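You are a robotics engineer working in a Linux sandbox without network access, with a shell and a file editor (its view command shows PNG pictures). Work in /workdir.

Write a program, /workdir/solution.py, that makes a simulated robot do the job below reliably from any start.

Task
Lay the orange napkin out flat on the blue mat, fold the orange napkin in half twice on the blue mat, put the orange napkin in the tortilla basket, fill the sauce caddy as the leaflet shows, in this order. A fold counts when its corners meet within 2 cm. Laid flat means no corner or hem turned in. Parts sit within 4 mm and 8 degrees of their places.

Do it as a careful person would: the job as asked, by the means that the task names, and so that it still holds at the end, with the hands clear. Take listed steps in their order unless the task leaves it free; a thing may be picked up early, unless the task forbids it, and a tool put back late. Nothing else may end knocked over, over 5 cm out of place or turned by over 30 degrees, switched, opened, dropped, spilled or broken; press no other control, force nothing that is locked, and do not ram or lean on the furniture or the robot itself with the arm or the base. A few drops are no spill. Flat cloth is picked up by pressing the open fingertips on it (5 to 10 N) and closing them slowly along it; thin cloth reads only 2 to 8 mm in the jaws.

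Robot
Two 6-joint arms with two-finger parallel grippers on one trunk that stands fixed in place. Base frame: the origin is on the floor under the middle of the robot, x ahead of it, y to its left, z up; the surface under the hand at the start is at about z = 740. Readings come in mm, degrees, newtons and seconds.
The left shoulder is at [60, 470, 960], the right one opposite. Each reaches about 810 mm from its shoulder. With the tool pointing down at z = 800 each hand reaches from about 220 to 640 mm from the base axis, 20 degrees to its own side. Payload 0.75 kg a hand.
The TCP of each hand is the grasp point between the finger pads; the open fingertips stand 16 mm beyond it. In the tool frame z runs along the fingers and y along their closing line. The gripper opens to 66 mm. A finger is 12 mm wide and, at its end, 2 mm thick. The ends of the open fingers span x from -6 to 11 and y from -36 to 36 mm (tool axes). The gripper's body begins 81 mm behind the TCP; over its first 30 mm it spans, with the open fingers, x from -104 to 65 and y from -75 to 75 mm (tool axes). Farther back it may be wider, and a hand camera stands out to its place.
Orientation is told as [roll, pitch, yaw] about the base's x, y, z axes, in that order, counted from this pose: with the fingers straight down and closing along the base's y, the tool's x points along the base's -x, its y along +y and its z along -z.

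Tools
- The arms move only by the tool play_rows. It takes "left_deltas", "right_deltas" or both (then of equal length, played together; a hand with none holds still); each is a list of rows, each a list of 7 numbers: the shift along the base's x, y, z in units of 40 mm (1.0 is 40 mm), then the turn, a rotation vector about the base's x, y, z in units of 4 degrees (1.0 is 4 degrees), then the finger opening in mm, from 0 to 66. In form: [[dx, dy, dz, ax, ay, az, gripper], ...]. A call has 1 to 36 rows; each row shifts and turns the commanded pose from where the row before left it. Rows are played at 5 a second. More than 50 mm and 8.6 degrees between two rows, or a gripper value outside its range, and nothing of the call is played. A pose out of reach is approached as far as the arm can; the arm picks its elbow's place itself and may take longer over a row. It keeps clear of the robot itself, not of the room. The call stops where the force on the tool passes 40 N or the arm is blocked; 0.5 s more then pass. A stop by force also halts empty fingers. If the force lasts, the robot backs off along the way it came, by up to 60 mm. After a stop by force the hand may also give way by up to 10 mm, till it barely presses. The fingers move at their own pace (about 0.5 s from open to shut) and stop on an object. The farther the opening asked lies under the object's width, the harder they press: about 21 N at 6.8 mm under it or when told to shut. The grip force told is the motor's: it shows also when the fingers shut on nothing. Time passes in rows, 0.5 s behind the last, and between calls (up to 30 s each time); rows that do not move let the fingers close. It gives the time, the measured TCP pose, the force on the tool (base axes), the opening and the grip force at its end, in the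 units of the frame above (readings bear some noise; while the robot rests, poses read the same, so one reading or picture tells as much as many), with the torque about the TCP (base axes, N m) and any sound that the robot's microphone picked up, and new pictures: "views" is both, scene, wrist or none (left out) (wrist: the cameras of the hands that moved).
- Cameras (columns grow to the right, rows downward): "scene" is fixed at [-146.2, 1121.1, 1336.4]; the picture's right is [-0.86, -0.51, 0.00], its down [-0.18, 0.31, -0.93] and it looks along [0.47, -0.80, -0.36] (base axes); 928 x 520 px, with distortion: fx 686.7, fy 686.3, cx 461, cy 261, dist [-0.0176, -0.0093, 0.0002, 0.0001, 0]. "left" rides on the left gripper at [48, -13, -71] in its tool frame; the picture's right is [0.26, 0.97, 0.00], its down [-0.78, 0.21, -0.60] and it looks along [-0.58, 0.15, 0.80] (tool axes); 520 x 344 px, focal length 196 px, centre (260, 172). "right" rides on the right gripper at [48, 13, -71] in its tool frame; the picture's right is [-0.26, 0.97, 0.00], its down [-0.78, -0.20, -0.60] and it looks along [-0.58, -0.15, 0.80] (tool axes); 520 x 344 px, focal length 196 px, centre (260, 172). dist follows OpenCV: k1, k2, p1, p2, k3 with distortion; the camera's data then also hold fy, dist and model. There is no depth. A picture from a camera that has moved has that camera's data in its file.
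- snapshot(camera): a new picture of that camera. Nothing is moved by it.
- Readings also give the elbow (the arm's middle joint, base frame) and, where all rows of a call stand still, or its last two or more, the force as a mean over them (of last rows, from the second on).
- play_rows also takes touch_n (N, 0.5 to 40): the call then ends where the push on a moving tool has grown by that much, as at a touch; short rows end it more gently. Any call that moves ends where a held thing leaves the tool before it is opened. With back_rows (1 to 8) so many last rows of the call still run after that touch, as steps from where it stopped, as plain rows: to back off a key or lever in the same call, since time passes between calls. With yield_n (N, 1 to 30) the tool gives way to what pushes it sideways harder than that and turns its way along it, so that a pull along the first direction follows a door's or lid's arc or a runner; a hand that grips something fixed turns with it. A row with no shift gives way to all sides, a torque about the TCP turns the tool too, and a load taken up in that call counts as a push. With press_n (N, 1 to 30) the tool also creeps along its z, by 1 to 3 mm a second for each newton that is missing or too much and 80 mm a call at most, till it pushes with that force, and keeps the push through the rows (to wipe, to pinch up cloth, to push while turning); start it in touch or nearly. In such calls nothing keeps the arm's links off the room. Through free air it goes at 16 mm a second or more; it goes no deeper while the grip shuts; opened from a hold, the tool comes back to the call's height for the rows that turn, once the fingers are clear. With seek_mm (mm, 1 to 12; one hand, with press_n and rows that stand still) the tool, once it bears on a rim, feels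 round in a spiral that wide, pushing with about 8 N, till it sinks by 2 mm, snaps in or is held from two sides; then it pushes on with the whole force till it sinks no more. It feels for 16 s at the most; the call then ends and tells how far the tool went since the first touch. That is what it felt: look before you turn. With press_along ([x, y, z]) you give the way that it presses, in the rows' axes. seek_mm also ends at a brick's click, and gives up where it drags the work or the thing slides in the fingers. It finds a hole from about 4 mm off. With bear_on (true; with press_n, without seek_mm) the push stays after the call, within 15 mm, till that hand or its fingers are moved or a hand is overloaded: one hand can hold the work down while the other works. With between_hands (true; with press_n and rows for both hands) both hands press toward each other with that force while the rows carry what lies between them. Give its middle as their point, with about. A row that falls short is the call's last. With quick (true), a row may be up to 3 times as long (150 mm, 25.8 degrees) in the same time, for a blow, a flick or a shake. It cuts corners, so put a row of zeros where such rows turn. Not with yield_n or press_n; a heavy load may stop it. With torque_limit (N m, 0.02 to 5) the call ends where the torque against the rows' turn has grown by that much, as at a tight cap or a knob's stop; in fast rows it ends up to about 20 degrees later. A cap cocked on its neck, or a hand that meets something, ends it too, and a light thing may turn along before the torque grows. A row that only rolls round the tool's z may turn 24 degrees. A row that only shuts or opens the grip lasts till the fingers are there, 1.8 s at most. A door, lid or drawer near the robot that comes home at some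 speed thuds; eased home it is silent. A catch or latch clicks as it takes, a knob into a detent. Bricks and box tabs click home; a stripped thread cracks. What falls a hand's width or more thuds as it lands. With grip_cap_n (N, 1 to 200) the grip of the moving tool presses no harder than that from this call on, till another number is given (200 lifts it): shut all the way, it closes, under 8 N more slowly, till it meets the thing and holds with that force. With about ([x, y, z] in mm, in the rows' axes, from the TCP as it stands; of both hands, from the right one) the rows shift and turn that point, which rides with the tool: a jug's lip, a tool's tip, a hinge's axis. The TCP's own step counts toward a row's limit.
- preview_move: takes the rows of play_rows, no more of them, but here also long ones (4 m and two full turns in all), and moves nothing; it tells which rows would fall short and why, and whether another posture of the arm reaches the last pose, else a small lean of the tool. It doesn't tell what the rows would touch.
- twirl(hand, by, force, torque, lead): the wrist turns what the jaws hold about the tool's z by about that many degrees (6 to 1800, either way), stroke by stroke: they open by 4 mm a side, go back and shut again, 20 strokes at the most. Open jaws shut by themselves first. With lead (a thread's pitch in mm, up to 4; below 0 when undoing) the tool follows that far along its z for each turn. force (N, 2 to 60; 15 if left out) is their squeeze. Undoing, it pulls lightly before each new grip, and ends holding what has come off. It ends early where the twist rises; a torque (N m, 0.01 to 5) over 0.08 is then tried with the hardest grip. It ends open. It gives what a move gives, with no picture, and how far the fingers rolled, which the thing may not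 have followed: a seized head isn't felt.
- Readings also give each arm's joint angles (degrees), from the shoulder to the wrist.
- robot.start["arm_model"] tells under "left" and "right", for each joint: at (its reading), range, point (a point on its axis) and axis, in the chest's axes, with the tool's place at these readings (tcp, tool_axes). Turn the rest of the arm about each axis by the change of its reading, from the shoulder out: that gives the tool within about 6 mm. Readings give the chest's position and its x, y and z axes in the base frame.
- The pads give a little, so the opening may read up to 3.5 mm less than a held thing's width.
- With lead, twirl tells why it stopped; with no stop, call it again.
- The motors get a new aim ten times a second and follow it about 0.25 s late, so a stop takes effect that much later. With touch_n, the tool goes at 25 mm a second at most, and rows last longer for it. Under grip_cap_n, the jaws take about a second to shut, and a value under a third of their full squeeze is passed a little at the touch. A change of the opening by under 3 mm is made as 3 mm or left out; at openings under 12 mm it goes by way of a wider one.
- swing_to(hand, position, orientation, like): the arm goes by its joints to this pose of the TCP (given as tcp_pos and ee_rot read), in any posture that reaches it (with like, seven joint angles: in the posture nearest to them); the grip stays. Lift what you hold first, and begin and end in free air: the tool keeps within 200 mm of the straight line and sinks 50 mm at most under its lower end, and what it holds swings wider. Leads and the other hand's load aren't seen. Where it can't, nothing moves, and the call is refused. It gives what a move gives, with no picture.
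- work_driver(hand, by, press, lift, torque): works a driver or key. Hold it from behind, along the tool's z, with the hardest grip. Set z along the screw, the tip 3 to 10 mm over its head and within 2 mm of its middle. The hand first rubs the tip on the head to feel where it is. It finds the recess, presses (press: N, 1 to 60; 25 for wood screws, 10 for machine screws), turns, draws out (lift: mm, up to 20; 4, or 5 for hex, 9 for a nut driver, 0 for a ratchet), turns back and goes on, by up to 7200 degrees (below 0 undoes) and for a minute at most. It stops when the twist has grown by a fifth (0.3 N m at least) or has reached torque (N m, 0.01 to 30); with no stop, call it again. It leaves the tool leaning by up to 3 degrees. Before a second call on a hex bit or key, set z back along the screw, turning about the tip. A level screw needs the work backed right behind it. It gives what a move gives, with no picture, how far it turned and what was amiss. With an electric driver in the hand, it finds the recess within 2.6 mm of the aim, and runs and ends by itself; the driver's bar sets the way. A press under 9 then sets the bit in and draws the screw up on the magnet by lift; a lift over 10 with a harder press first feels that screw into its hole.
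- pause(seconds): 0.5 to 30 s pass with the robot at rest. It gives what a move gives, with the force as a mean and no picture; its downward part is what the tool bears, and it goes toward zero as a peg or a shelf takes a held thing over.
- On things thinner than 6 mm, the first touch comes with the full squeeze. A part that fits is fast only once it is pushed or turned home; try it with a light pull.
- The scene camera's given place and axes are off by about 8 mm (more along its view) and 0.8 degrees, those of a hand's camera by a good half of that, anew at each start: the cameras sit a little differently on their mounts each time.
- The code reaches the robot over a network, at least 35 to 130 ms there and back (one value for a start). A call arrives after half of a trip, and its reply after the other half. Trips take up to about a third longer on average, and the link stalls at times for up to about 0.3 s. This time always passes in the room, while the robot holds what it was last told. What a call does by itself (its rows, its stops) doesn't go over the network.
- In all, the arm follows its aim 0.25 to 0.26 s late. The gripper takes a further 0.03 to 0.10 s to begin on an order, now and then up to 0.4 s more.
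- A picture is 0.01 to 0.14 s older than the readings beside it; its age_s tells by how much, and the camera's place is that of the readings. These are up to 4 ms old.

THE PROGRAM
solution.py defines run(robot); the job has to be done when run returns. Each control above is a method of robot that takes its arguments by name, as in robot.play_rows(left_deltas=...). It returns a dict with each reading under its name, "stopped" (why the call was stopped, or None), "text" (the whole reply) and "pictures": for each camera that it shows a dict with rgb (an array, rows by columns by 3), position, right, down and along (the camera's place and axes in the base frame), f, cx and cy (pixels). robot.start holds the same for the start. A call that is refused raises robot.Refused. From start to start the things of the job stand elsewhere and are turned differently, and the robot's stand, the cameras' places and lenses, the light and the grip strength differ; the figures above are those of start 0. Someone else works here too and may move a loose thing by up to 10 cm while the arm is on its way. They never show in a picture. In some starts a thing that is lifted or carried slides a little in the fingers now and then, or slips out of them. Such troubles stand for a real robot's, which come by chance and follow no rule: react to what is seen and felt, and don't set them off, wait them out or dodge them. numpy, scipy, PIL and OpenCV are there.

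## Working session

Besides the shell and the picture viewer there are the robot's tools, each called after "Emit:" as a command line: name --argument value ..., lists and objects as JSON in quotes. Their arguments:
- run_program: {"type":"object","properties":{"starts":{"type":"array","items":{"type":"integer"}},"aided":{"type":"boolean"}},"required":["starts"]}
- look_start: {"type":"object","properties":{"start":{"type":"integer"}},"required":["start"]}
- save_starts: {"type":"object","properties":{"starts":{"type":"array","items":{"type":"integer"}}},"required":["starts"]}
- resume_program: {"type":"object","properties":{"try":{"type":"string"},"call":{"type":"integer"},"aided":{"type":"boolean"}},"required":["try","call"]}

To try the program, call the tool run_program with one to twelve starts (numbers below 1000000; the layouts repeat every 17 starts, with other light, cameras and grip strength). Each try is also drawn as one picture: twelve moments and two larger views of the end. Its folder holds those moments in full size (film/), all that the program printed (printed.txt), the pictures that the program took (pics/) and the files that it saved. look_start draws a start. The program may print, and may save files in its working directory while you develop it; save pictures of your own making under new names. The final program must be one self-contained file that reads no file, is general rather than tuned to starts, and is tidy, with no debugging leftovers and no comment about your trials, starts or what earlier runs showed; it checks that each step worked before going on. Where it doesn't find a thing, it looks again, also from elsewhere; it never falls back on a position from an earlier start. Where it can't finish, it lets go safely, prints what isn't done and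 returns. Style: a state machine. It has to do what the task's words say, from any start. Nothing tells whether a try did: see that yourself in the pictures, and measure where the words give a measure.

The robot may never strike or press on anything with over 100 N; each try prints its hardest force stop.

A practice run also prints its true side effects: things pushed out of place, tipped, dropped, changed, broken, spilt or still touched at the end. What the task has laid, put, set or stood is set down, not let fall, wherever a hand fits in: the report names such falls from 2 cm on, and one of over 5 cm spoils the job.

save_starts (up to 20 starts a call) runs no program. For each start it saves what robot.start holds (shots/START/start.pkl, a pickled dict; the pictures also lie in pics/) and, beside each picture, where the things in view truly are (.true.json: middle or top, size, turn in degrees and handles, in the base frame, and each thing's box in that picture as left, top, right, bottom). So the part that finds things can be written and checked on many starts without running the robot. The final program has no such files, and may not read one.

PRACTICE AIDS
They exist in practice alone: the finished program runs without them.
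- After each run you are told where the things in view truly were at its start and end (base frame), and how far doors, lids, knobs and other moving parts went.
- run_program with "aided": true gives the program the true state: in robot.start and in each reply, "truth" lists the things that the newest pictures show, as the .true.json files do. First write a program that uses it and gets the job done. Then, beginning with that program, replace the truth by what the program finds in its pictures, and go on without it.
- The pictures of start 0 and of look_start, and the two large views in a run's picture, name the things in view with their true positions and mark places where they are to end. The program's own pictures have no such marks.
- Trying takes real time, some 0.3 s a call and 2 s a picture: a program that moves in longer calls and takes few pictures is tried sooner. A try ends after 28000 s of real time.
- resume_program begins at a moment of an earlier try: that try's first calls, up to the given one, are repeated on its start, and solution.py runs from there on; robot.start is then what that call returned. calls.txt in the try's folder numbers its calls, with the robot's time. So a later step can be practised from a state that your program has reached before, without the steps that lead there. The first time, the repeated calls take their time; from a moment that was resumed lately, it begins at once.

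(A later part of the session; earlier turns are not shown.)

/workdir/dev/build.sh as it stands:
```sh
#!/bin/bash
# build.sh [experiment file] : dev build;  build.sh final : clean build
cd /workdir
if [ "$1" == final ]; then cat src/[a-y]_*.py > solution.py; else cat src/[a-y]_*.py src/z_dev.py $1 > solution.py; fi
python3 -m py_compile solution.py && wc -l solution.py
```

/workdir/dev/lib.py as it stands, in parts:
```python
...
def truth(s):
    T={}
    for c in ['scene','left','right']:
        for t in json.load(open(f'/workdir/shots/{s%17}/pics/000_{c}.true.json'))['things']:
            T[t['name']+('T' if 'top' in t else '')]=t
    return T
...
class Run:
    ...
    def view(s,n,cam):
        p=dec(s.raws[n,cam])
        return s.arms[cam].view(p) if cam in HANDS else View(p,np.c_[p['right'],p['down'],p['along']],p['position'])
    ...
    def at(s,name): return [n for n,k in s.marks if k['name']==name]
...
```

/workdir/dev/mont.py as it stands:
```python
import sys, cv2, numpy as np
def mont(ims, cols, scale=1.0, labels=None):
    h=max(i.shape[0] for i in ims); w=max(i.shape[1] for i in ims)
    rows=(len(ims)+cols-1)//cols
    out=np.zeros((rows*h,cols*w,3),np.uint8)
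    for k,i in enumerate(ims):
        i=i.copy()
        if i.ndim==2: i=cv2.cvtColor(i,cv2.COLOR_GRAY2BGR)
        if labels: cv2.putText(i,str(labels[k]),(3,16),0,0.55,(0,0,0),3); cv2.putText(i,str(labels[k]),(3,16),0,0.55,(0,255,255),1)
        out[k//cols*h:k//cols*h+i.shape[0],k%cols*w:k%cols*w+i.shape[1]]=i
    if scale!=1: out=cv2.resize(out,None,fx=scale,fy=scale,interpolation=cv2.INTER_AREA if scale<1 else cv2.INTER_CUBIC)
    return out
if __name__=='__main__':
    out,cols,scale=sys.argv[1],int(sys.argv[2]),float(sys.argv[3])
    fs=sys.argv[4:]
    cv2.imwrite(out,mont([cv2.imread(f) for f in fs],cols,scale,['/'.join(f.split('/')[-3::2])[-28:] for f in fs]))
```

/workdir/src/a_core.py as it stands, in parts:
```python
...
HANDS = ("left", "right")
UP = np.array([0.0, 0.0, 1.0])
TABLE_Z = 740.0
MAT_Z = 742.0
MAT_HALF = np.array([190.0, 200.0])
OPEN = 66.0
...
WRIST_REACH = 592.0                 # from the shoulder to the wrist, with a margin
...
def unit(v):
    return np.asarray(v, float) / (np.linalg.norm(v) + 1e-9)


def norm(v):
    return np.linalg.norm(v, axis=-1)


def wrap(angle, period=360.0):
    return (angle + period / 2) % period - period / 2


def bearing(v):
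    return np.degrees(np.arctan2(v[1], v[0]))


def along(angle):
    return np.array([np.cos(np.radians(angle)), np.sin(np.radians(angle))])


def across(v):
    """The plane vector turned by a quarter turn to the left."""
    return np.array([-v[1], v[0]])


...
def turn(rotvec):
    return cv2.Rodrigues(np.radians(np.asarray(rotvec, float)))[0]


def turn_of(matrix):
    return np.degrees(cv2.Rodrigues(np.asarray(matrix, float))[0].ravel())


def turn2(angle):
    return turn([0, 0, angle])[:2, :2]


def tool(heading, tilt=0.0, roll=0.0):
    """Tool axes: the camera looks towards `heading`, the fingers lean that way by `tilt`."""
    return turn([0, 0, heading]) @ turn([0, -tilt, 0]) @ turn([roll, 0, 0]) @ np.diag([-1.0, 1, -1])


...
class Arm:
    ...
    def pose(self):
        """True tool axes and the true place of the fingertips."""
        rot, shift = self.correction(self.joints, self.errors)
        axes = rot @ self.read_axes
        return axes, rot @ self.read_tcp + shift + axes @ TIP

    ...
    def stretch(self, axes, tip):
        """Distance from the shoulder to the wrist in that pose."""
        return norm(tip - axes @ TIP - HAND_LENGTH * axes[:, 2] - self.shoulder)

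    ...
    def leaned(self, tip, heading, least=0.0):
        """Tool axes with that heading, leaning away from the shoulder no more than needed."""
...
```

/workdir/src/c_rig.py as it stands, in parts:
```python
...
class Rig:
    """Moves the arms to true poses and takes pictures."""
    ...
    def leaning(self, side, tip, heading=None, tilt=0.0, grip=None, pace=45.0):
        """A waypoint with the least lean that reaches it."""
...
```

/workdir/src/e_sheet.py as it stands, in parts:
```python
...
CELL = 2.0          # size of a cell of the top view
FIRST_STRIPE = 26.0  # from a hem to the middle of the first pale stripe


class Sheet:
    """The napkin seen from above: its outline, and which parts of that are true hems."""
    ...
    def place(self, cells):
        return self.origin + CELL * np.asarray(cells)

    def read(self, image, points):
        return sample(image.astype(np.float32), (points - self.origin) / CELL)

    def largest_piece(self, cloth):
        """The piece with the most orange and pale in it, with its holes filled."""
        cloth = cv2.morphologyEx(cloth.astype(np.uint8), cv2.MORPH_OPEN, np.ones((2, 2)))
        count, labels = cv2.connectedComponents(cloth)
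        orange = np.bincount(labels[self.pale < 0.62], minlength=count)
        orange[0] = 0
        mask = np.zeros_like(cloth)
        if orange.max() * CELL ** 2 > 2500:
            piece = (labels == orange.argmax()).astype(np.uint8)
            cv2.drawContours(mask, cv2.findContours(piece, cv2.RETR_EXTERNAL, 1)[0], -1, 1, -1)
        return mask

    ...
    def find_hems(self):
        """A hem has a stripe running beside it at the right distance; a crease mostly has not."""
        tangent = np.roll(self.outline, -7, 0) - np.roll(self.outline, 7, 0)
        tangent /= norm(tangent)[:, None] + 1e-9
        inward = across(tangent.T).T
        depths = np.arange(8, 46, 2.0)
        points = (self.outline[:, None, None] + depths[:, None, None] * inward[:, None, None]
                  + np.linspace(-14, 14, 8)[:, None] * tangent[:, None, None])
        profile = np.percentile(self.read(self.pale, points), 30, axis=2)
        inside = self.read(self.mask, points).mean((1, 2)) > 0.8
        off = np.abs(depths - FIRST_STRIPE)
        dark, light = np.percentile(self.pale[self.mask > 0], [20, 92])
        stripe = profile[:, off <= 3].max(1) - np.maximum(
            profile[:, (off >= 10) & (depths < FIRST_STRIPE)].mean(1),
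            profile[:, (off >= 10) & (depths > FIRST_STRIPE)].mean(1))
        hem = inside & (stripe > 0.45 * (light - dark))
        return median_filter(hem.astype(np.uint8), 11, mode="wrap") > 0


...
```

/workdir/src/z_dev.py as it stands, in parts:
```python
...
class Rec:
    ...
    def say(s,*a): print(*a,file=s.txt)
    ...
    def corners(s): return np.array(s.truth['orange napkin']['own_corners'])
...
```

View /workdir/tmp/a.png

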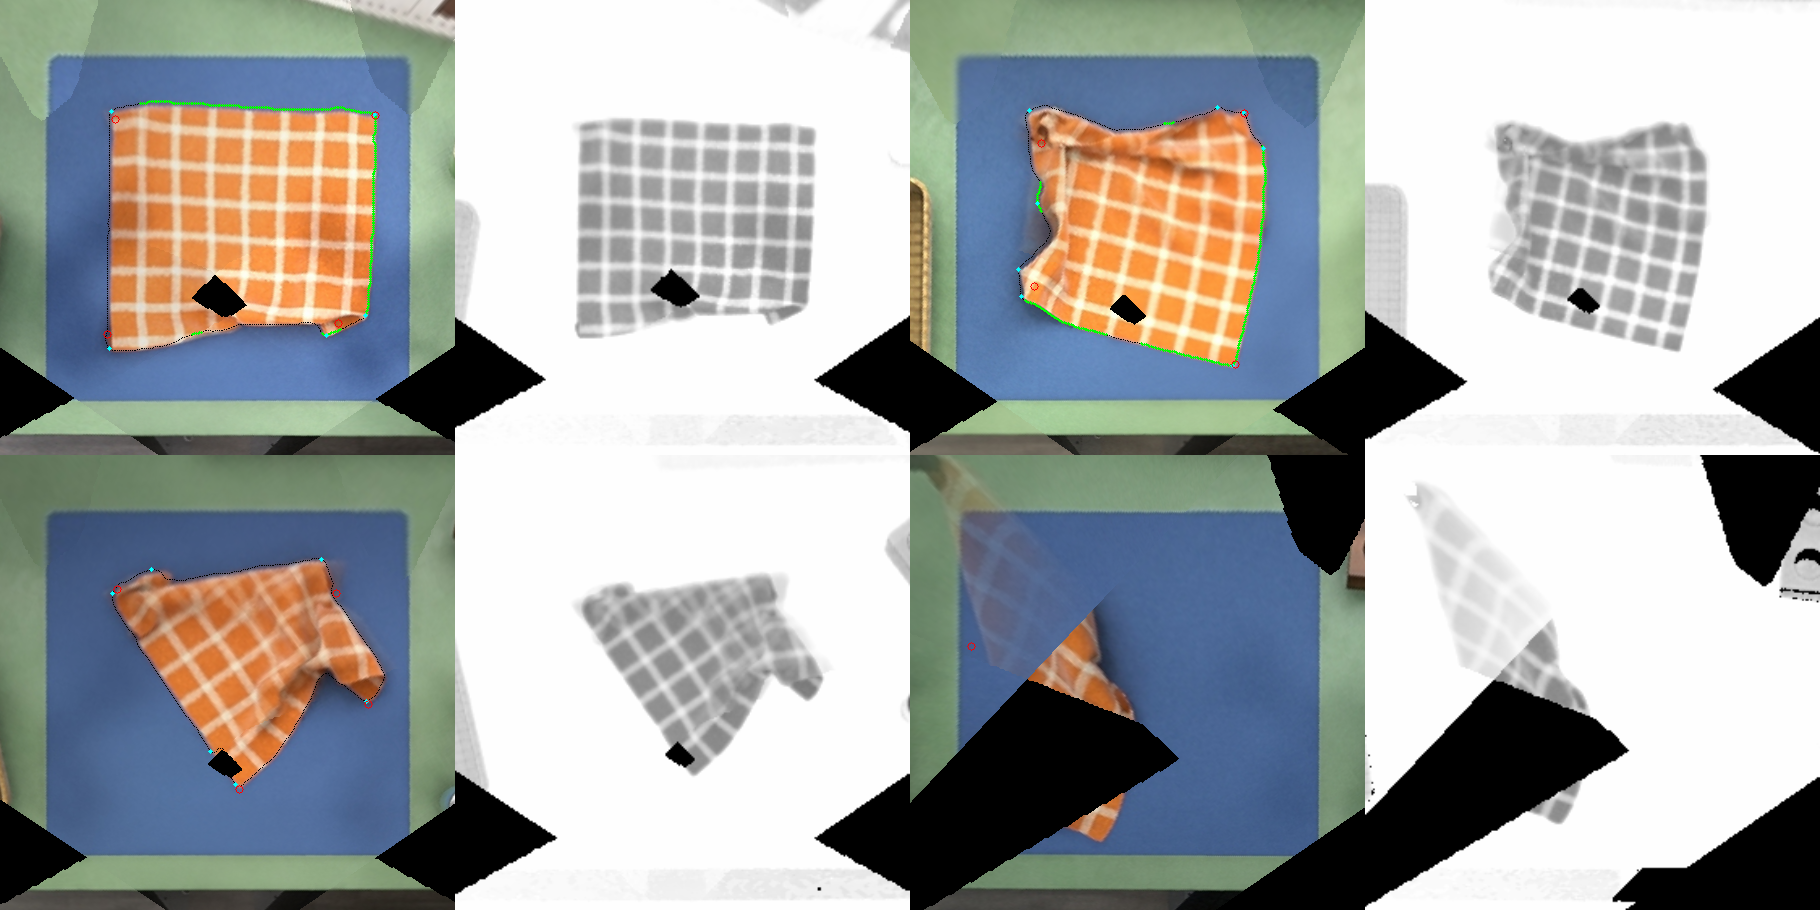

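```bash
cd /workdir; python3 - <<'E'
s=open('src/e_sheet.py').read()
s=s.replace('''FIRST_STRIPE = 26.0  # from a hem to the middle of the first pale stripe
''','''MARGINS = (23.0, 35.0)    # from a hem to the middle of the first pale stripe
''')
s=s.replace('np.arange(8, 46, 2.0)','np.arange(7, 52, 2.0)')
s=s.replace('''        off = np.abs(depths - FIRST_STRIPE)
''','')
s=s.replace('''        stripe = profile[:, off <= 3].max(1) - np.maximum(
            profile[:, (off >= 10) & (depths < FIRST_STRIPE)].mean(1),
            profile[:, (off >= 10) & (depths > FIRST_STRIPE)].mean(1))
''','''        stripe = np.max([profile[:, np.abs(off) <= 2].max(1) - np.maximum(
            profile[:, (off <= -10) & (off > -26)].mean(1), profile[:, off >= 10].mean(1))
            for off in depths - np.array(MARGINS)[:, None]], 0)
''')
s=s.replace('self.pale < 0.62','self.pale < 0.68')
s+='''

def inner_point(sheet, index, depth):
    """The point that lies so far inside a tip of the outline, and the way in."""
    tip = sheet.outline[index]
    cells = sheet.place(np.argwhere(sheet.mask)[:, ::-1])
    inward = unit(cells[norm(cells - tip) < 45].mean(0) - tip)
    return tip + depth * inward, inward
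'''
open('src/e_sheet.py','w').write(s)
E
cat > src/d_room.py <<'E'


# ---------------------------------------------------------------- keeping clear

class Room:
    """What stands round the mat, and hand poses that keep clear of it."""

    def __init__(self, arms, mat):
        self.arms, self.mat = arms, mat
        self.posts = {}    # name: (x, y, radius, top)

    def gap(self, balls, but=()):
        """The least distance from these balls to the things on the table and to the leaflet."""
        centres, radii = balls
        x, y, z = centres.T
        leaflet = np.maximum(0.93 * (self.mat[0] + MAT_HALF[0] + 5 + 0.4 * (z - TABLE_Z) - x),
                             np.maximum(z - 1010, y - self.mat[1] - MAT_HALF[1]))
        gaps = [leaflet - radii]
        for name, (px, py, radius, top) in self.posts.items():
            if name not in but:
                beside = np.hypot(x - px, y - py) - radius
                gaps.append(np.hypot(np.maximum(beside, 0), np.maximum(z - top, 0)) - radii)
        return np.min(gaps)

    @staticmethod
    def apart(first, second):
        """The least distance between two sets of balls."""
        return (norm(first[0][:, None] - second[0]) - first[1][:, None] - second[1]).min()

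    def stances(self, side, tip, heading, opening, strict=25.0):
        """Poses with level fingertips at that point, best first: (cost, heading, axes, balls)."""
        arm, found = self.arms[side], []
        outward = arm.outward(tip)
        turns = np.arange(-100, 101, 10.0)
        for own in heading + 180 * np.round((outward - heading) / 180) + turns:
            for tilt in np.arange(-24, 43, 6.0) if abs(own - outward) <= 100 else ():
                axes = tool(own, tilt)
                if arm.stretch(axes, tip) <= WRIST_REACH:
                    balls = arm.balls(axes, tip, opening)
                    gap = self.gap(balls)
                    if gap > 8:
                        cost = (wrap(own - heading, 180) / strict) ** 2 + (tilt / 30) ** 2
                        cost += ((own - outward) / 150) ** 2 + (max(25 - gap, 0) / 12) ** 2
                        found.append((cost, own, axes, balls))
        return sorted(found, key=lambda stance: stance[0])

    def together(self, choices):
        """The cheapest stances of one or two hands that leave room between them, or None."""
        if len(choices) == 1:
            return next(({side: found[0]} for side, found in choices.items() if found), None)
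        pairs = sorted(itertools.product(choices["left"][:60], choices["right"][:60]),
                       key=lambda pair: pair[0][0] + pair[1][0])
        return next((dict(zip(HANDS, pair)) for pair in pairs[:1500]
                     if self.apart(pair[0][3], pair[1][3]) > 25), None)

    def carrying(self, tips, headings, least=0.0):
        """Tool axes for shut hands at these points, near the given headings and well clear."""
        best = -np.inf, None
        for share, lean in itertools.product((1, 0.6, 0.3, 0), least + np.array([0, 12, 24, 36, -12])):
            axes, balls = {}, []
            for side, tip in tips.items():
                arm = self.arms[side]
                outward = arm.outward(tip)
                heading = outward + share * np.clip(wrap(headings[side] - outward), -125, 125)
                axes[side] = arm.leaned(tip, heading, lean)
                balls.append(arm.balls(axes[side], tip, 30))
            gap = min([self.gap(b) for b in balls] + [self.apart(*balls) - 15] * (len(balls) - 1)
                      if len(balls) > 1 else [self.gap(balls[0])])
            if gap > 12:
                return axes
            best = max(best, (gap, axes), key=lambda entry: entry[0])
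        return best[1]
E
cat > src/f_cloth.py <<'E'


# ---------------------------------------------------------------- handling cloth

SIZE = 290.0
HANG_Z = MAT_Z + 400


class Hands:
    """Pinching, carrying and laying down cloth with one hand or both."""

    def __init__(self, rig, room):
        self.rig, self.room = rig, room
        self.headings = {}    # of the hands that hold cloth

    def tips(self):
        return {side: self.rig.tip(side) for side in self.headings}

    def survey(self):
        """Both hands rise over the mat; gives their views."""
        x, y = self.room.mat[:2]
        ways = {}
        for side, arm in self.rig.arms.items():
            tip, axes = at([x - 65, y + 165 * arm.sign], 1020), tool(-100 * arm.sign, 4)
            tip[:2] -= max(arm.stretch(axes, tip) - WRIST_REACH, 0) * 1.4 * along(arm.outward(tip))
            ways[side] = [self.raised(side), pose(tip, axes, OPEN)]
        return self.rig.look(ways)

    def raised(self, side, z=900.0):
        """A waypoint straight over the hand."""
        axes, tip = self.rig.arms[side].pose()
        if tip[2] > z - 20:
            return pose()
        return self.over(side, tip, axes, z)

    def over(self, side, tip, axes, z, grip=None):
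        """A waypoint over that pose, leaning further if it is out of reach."""
        arm, tip = self.rig.arms[side], at(tip, z)
        while arm.stretch(axes, tip) > WRIST_REACH and axes[2, 2] < -0.3:
            axes = turn(at(-across(along(arm.outward(tip))), 0) * 2) @ axes
        return pose(tip, axes, grip)

    def plan_pinch(self, spots, opening, strict=25.0):
        """Stances for spots, {hand: (point, heading)}; None if there are none."""
        return self.room.together({side: self.room.stances(side, at(xy, MAT_Z), heading, opening, strict)
                                   for side, (xy, heading) in spots.items()})

    def pinch(self, spots, stances, opening=40.0, force=6.0, z=MAT_Z):
        """Press the open fingertips on the cloth and close them; true if all hands hold it."""
        rig = self.rig
        goals = {side: (at(xy, z), stances[side][2]) for side, (xy, _) in spots.items()}
        rig.move({side: [self.over(side, tip, axes, 890, opening), pose(tip + 45 * UP, axes),
                         pose(tip + 18 * UP, pace=20)] for side, (tip, axes) in goals.items()})
        rig.move({side: pose(tip + 5 * UP, axes, pace=7) for side, (tip, axes) in goals.items()})
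        grips = [opening] * 4 + list(np.linspace(opening, 0, 6)[1:]) + [0, 0]
        rows = [[0.002 * (-1) ** k, 0, 0, 0, 0, 0, grip] for k, grip in enumerate(grips)]
        rig.play({side: rows for side in goals}, press_n=force, press_along=[0, 0, -1])
        self.headings = {side: stances[side][1] for side in goals}
        return self.holding()

    def holding(self):
        return all(self.rig.arms[side].width > 0.4 for side in self.headings)

    def carry(self, path, least=0.0, **options):
        """Take the held cloth through ({hand: point}, pace) waypoints; true if it is still held."""
        ways = {side: [] for side in self.headings}
        for tips, pace in path:
            axes = self.room.carrying(tips, self.headings, least)
            for side in ways:
                ways[side].append(pose(tips[side], axes[side], pace=pace))
        self.rig.move(ways, **options)
        return self.holding()

    def shake(self, step, times=3):
        swings = [0.5] + [-1, 1] * times
        swings[-1] = 0.5
        rows = [[*np.multiply(step, swing) / 40, 0, 0, 0, 0] for swing in swings] + [[0] * 7] * 2
        self.rig.play({side: rows for side in self.headings}, quick=True)

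    def release(self, opening=36.0):
        """Open where the hands are, then draw them up."""
        rig, tips = self.rig, self.tips()
        rig.move({side: [pose(grip=opening), pose(tip + 6 * UP, pace=6), pose(tip + 40 * UP, pace=20)]
                  for side, tip in tips.items()})
        self.headings = {}
E
cat > dev/e2.py <<'E'
def hem_side(sh,i,j):
    n=len(sh.outline); best=0
    for a,b in ((i,j),(j,i)):
        idx=np.arange(a,a+(b-a)%n)%n; chord=norm(sh.outline[a]-sh.outline[b])
        if len(idx)*CELL<1.15*chord: best=max(best,sh.hem[idx].sum()*CELL)
    return best
def cornerness(sh,i):
    n=len(sh.outline); k=np.arange(8,26)
    a,b=sh.hem[(i+k)%n].mean(),sh.hem[(i-k)%n].mean()
    return (max(a,b)*0.4+min(a,b)*0.6)*(abs(sh.bend[i]-88)<30)+0.3*min(sh.bend[i]/90,1.2)
def one_hand(robot,H,sh,v,first):
    rig,room=H.rig,H.room; mx,my=room.mat[:2]
    order=sorted(sh.tips,key=lambda i:-(norm(sh.outline[i]-sh.middle)+80*cornerness(sh,i)))
    for i in order:
        xy,inw=inner_point(sh,i,22)
        for side in (['left'] if first or xy[1]>my-40 else ['right']):
            spots={side:(xy,bearing(inw))}; st=H.plan_pinch(spots,40,45)
        if st: break
    else: return
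    robot.mark('one',side=side,xy=xy,h=st[side][1])
    if not H.pinch(spots,st): H.release(); return
    g=rig.arms[side].sign; H.headings[side]=-45*g
    t=rig.tip(side)
    if not H.carry([({side:at(t,900)},45),({side:at([mx+20,my+g*170],1170)},45)]): H.release(); return
    if v%3==1: H.shake([0,0,70])
    if v%3==2: H.shake([60,60*g,0])
    a,b=np.array([mx-170,my-g*90]),np.array([mx+135,my+g*150])
    H.carry([({side:at(a,1170)},45),({side:at(a+(b-a)*.15,1090)},35),({side:at(a+(b-a)*.6,900)},40),({side:at(b,752)},40)])
    H.release()
def two_hands(robot,H,sh,v):
    rig,room=H.rig,H.room; mx,my=room.mat[:2]
    cand=[]
    for i,j in itertools.combinations(sh.tips,2):
        d=norm(sh.outline[i]-sh.outline[j])
        if d<140: continue
        hem=hem_side(sh,i,j); u=unit(sh.outline[i]-sh.outline[j])
        cand.append((hem+100*(cornerness(sh,i)+cornerness(sh,j))+0.3*min(d,300)-1.5*max(d-310,0)+20*abs(u[1]),i,j,hem,d))
    for score,i,j,hem,d in sorted(cand,reverse=True)[:8]:
        P=[inner_point(sh,k,20) for k in (i,j)]
        best=None
        for a,b in (P,P[::-1]):
            psi=wrap(90-bearing(a[0]-b[0]))
            if abs(psi)>112: continue
            spots={'left':(a[0],bearing(a[1])),'right':(b[0],bearing(b[1]))}; st=H.plan_pinch(spots,36,35)
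            if st:
                c=st['left'][0]+st['right'][0]+(psi/70)**2
                if best is None or c<best[0]: best=(c,spots,st,psi)
        if best: break
    else: return False
    c,spots,st,psi=best; a,b=spots['left'][0],spots['right'][0]
    way=1 if (turn2(psi)@(sh.middle-(a+b)/2))[0]<0 else -1
    sure=hem>180 and d>240
    if not sure or v%4==3: way=1
    robot.mark('two',a=a,b=b,hem=hem,d=d,psi=psi,way=way,h=np.array([st[s][1] for s in HANDS]),cost=c)
    if not H.pinch(spots,st,36): H.release(); return True
    T=H.tips(); half=norm(T['left']-T['right'])/2; yc=my+20
    def both(x,z,half): return {s:np.array([x,yc+arm.sign*half,z]) for s,arm in rig.arms.items()}
    H.carry([({s:at(t,860) for s,t in T.items()},45)])
    for s in HANDS: H.headings[s]+=psi
    xs=mx-120 if way>0 else mx+60
    if not H.carry([(both(xs,1120,half-12),45)]): H.release(); return True
    rig.move({s:pose(rig.tip(s)+[0,arm.sign*10,0],pace=5) for s,arm in rig.arms.items()})
    reach=165-norm(rig.tip('left')-rig.tip('right'))/2
    if reach>2:
        n=int(np.ceil(reach/5)); rig.play({s:[[0,arm.sign*reach/n/40,0,0,0,0,0]]*n for s,arm in rig.arms.items()},touch_n=4+2*(v//6%2))
    half=norm(rig.tip('left')-rig.tip('right'))/2; robot.mark('taut',span=2*half); robot.snapshot(camera='scene')
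    half-=4
    if v%3==1: H.shake([0,0,60],2)
    if v%3==2: H.shake([80,0,0],2)
    xe=mx-10+way*(SIZE/2-14)
    if way>0: path=[(both(xe-420,1120,half),45),(both(xe-210,935,half),40),(both(xe-40,778,half),40),(both(xe,750,half),20)]
    else: path=[(both(mx+200,1060,half),45),(both(xe+170,895,half),40),(both(xe+40,778,half),40),(both(xe,750,half),20)]
    H.carry(path); robot.mark('down'); H.release()
    return True
def begin(robot):
    robot=Rec(robot); rig=Rig(robot)
    mat=survey(rig); robot.mark('cal',mat=mat,_arms={h:a.errors for h,a in rig.arms.items()})
    room=Room(rig.arms,mat); H=Hands(rig,room)
    for k,t in robot.truth.items():
        if 'bottle' in k or 'shaker' in k: room.posts[k]=(*t['centre'][:2],18,t['foot_top_z'][1])
    return robot,rig,room,H
def look(robot,H):
    V=H.survey(); sh=Sheet(V,H.room.mat); robot.mark('look',area=sh.area/SIZE**2*100); return sh
def run(robot):
    robot,rig,room,H=begin(robot); v=robot.num; mat=room.mat
    for k in range(5):
        if k: sh=look(robot,H)
        if not k or not sh.area:
            V=rig.look({'left':rig.leaning('left',[560,350,930],-10,-5,OPEN),'right':rig.leaning('right',[330,-250,1000],50,10)})
            sh=Sheet(V[:1],[640,320],half=200,z=750); robot.mark('heap',area=sh.area/SIZE**2*100)
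            one_hand(robot,H,sh,v,True); continue
        c=robot.corners()
        if robot.truth['orange napkin']['lies_open']>.97: break
        if not two_hands(robot,H,sh,v): one_hand(robot,H,sh,v,False)
    else: look(robot,H)
E
cat > dev/fake.py <<'E'
"a kinematic stand-in that only checks that the code runs"
exec(open('/workdir/dev/lib.py').read())
E
dev/build.sh dev/e2.py; python3 - <<'E'
exec(open('/workdir/dev/lib.py').read())
import time
exec(open('/workdir/dev/e2.py').read())
for s in (9,8,5):
    r=Run(f'004_start{s}')
    ks=[k for k in r.raws if k[1] in HANDS][-2:]
    V=[r.view(*k) for k in ks]; sh=Sheet(V,r.mat)
    room=Room(r.arms,r.mat)
    for k,t in truth(s).items():
        if 'bottle' in k or 'shaker' in k: room.posts[k]=(*t['centre'][:2],18,t['foot_top_z'][1])
    class FR:
        arms=r.arms; P={}
        def tip(s,h): return s.P.get(h,s.arms[h].pose()[1])
        def move(s,w,**k):
            for h,x in w.items():
                x=x if isinstance(x,list) else [x]
                for p in x:
                    if p[0] is not None: s.P[h]=np.array(p[0]); print(h[0],np.round(p[0]),None if p[1] is None else (round(bearing(-p[1][:,0])),round(np.degrees(np.arccos(-p[1][2,2])))),end='; ')
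            print()
        def play(s,*a,**k): pass
    class RB:
        def mark(s,*a,**k): print(a,k)
        def snapshot(s,**k): pass
    for a in r.arms.values(): a.width=2
    t=time.time(); print(two_hands(RB(),Hands(FR(),room),sh,1)); print(time.time()-t)
one_hand(RB(),Hands(FR(),room),sh,1,True)
E
```

```text
924 solution.py
('two',) {'a': array([549.4,  87.7]), 'b': array([ 545.4, -170.7]), 'hem': np.float64(276.0), 'd': np.float64(288.8987429798846), 'psi': np.float64(0.8805977202945883), 'way': 1, 'h': array([ 19.8, -39.4]), 'cost': np.float64(1.8317138447796282)}
l [549.  88. 890.] (21, 20); l [549.  88. 787.] (20, 18); l [549.  88. 760.] None; r [ 545. -171.  890.] (-39, 12); r [ 545. -171.  787.] (-39, 12); r [ 545. -171.  760.] None; 
l [549.  88. 747.] (20, 18); r [ 545. -171.  747.] (-39, 12); 
l [549.  88. 860.] (20, 12); r [ 545. -171.  860.] (-39, 0); 
l [ 314.  112. 1120.] (21, 0); r [ 314. -122. 1120.] (-39, 0); 
l [ 314.  122. 1120.] None; r [ 314. -132. 1120.] None; 
('taut',) {'span': np.float64(254.44010054504804)}
l [ 135.  118. 1120.] (21, 0); l [345. 118. 935.] (21, 0); l [515. 118. 778.] (21, 0); l [555. 118. 750.] (21, 12); r [ 135. -128. 1120.] (-39, 0); r [ 345. -128.  935.] (-39, 0); r [ 515. -128.  778.] (-39, 0); r [ 555. -128.  750.] (-39, 12); 
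('down',) {}
l [555. 118. 756.] None; l [555. 118. 790.] None; r [ 555. -128.  756.] None; r [ 555. -128.  790.] None; 
True
0.03625202178955078
('two',) {'a': array([ 298.5, -118.5]), 'b': array([ 544.5, -112. ]), 'hem': np.float64(262.0), 'd': np.float64(283.77315310331176), 'psi': np.float64(-91.49914341659075), 'way': -1, 'h': array([-119.9,   -0.6]), 'cost': np.float64(3.304744190340979)}
l [ 299. -118.  890.] (-121, 27); l [ 299. -118.  787.] (-120, 24); l [ 299. -118.  760.] None; r [ 545. -112.  890.] (-1, 10); r [ 545. -112.  787.] (-1, 6); r [ 545. -112.  760.] None; 
l [ 299. -118.  747.] (-120, 24); r [ 545. -112.  747.] (-1, 6); 
l [ 299. -118.  860.] (-121, 15); r [ 545. -112.  860.] (-1, 8); 
l [ 493.  106. 1120.] (-162, 25); r [ 493. -116. 1120.] (-83, 24); 
l [ 493.  116. 1120.] None; r [ 493. -126. 1120.] None; 
('taut',) {'span': np.float64(242.0832745406577)}
l [ 633.  112. 1060.] (-149, 42); l [462. 112. 895.] (-167, 0); l [332. 112. 778.] (-178, 0); l [292. 112. 750.] (178, 0); r [ 633. -122. 1060.] (-85, 40); r [ 462. -122.  895.] (-84, 0); r [ 332. -122.  778.] (-73, 0); r [ 292. -122.  750.] (-69, 0); 
('down',) {}
l [292. 112. 756.] None; l [292. 112. 790.] None; r [ 292. -122.  756.] None; r [ 292. -122.  790.] None; 
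True
0.07161879539489746
('two',) {'a': array([528.9,  82.2]), 'b': array([343.2, -40.4]), 'hem': np.float64(178.0), 'd': np.float64(249.34566892835167), 'psi': np.float64(56.57092792807069), 'way': 1, 'h': array([-105.9,  -20.7]), 'cost': np.float64(1.4744466035293184)}
l [529.  82. 890.] (-107, 20); l [529.  82. 787.] (-106, 18); l [529.  82. 760.] None; r [343. -40. 890.] (-21, 0); r [343. -40. 787.] (-21, 0); r [343. -40. 760.] None; 
l [529.  82. 747.] (-106, 18); r [343. -40. 747.] (-21, 0); 
l [529.  82. 860.] (-108, 24); r [343. -40. 860.] (-22, 24); 
l [ 316.   94. 1120.] (-49, 24); r [ 316. -104. 1120.] (34, 24); 
l [ 316.  104. 1120.] None; r [ 316. -114. 1120.] None; 
('taut',) {'span': np.float64(218.43801049042492)}
l [ 137.  100. 1120.] (-47, 24); l [347. 100. 935.] (-49, 24); l [517. 100. 778.] (-50, 24); l [557. 100. 750.] (-51, 24); r [ 137. -110. 1120.] (33, 24); r [ 347. -110.  935.] (34, 24); r [ 517. -110.  778.] (36, 24); r [ 557. -110.  750.] (36, 24); 
('down',) {}
l [557. 100. 756.] None; l [557. 100. 790.] None; r [ 557. -110.  756.] None; r [ 557. -110.  790.] None; 
True
0.04812192916870117
('one',) {'side': 'left', 'xy': array([528.3,  80.3]), 'h': np.float64(-95.93618404221932)}
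l [528.  80. 890.] (-97, 15); l [528.  80. 787.] (-96, 12); l [528.  80. 760.] None; 
l [528.  80. 747.] (-96, 12); 
l [528.  80. 900.] (-45, 12); l [ 456.  145. 1170.] (-46, 24); 
l [ 266. -115. 1170.] (-36, 46); l [ 312.  -79. 1090.] (-42, 32); l [449.  29. 900.] (-45, 6); l [571. 125. 752.] (-46, 24); 
l [571. 125. 758.] None; l [571. 125. 792.] None; 
```

```bash
cd /workdir; sed -i 's/-125, 125)/-115, 115)/' src/d_room.py; cat >> src/z_dev.py <<'E'
def watch(robot,rig,room):
    "logs the least gaps along every move"
    old=rig.move
    def move(ways,**k):
        W={s:(w if isinstance(w,list) else [w]) for s,w in ways.items()}; P={s:a.pose() for s,a in rig.arms.items()}; ga=gr=999
        for n in range(max(map(len,W.values()))):
            Q=dict(P)
            for s,w in W.items():
                if n<len(w): Q[s]=(P[s][0] if w[n][1] is None else w[n][1],P[s][1] if w[n][0] is None else np.array(w[n][0],float))
            for u in np.linspace(0,1,7)[1:]:
                B=[rig.arms[s].balls(turn(turn_of(Q[s][0]@P[s][0].T)*u)@P[s][0],P[s][1]+(Q[s][1]-P[s][1])*u,40) for s in HANDS]
                ga=min(ga,room.apart(*B)); gr=min(gr,room.gap(B[0]),room.gap(B[1]))
            P=Q
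        if ga<15 or gr<5: robot.say('   !! gap arms %.0f room %.0f'%(ga,gr))
        return old(ways,**k)
    rig.move=move
E
sed -i 's/room=Room(rig.arms,mat); H=Hands(rig,room)/room=Room(rig.arms,mat); H=Hands(rig,room); watch(robot,rig,room)/' dev/e2.py; dev/build.sh dev/e2.py
```

```text
940 solution.py
```

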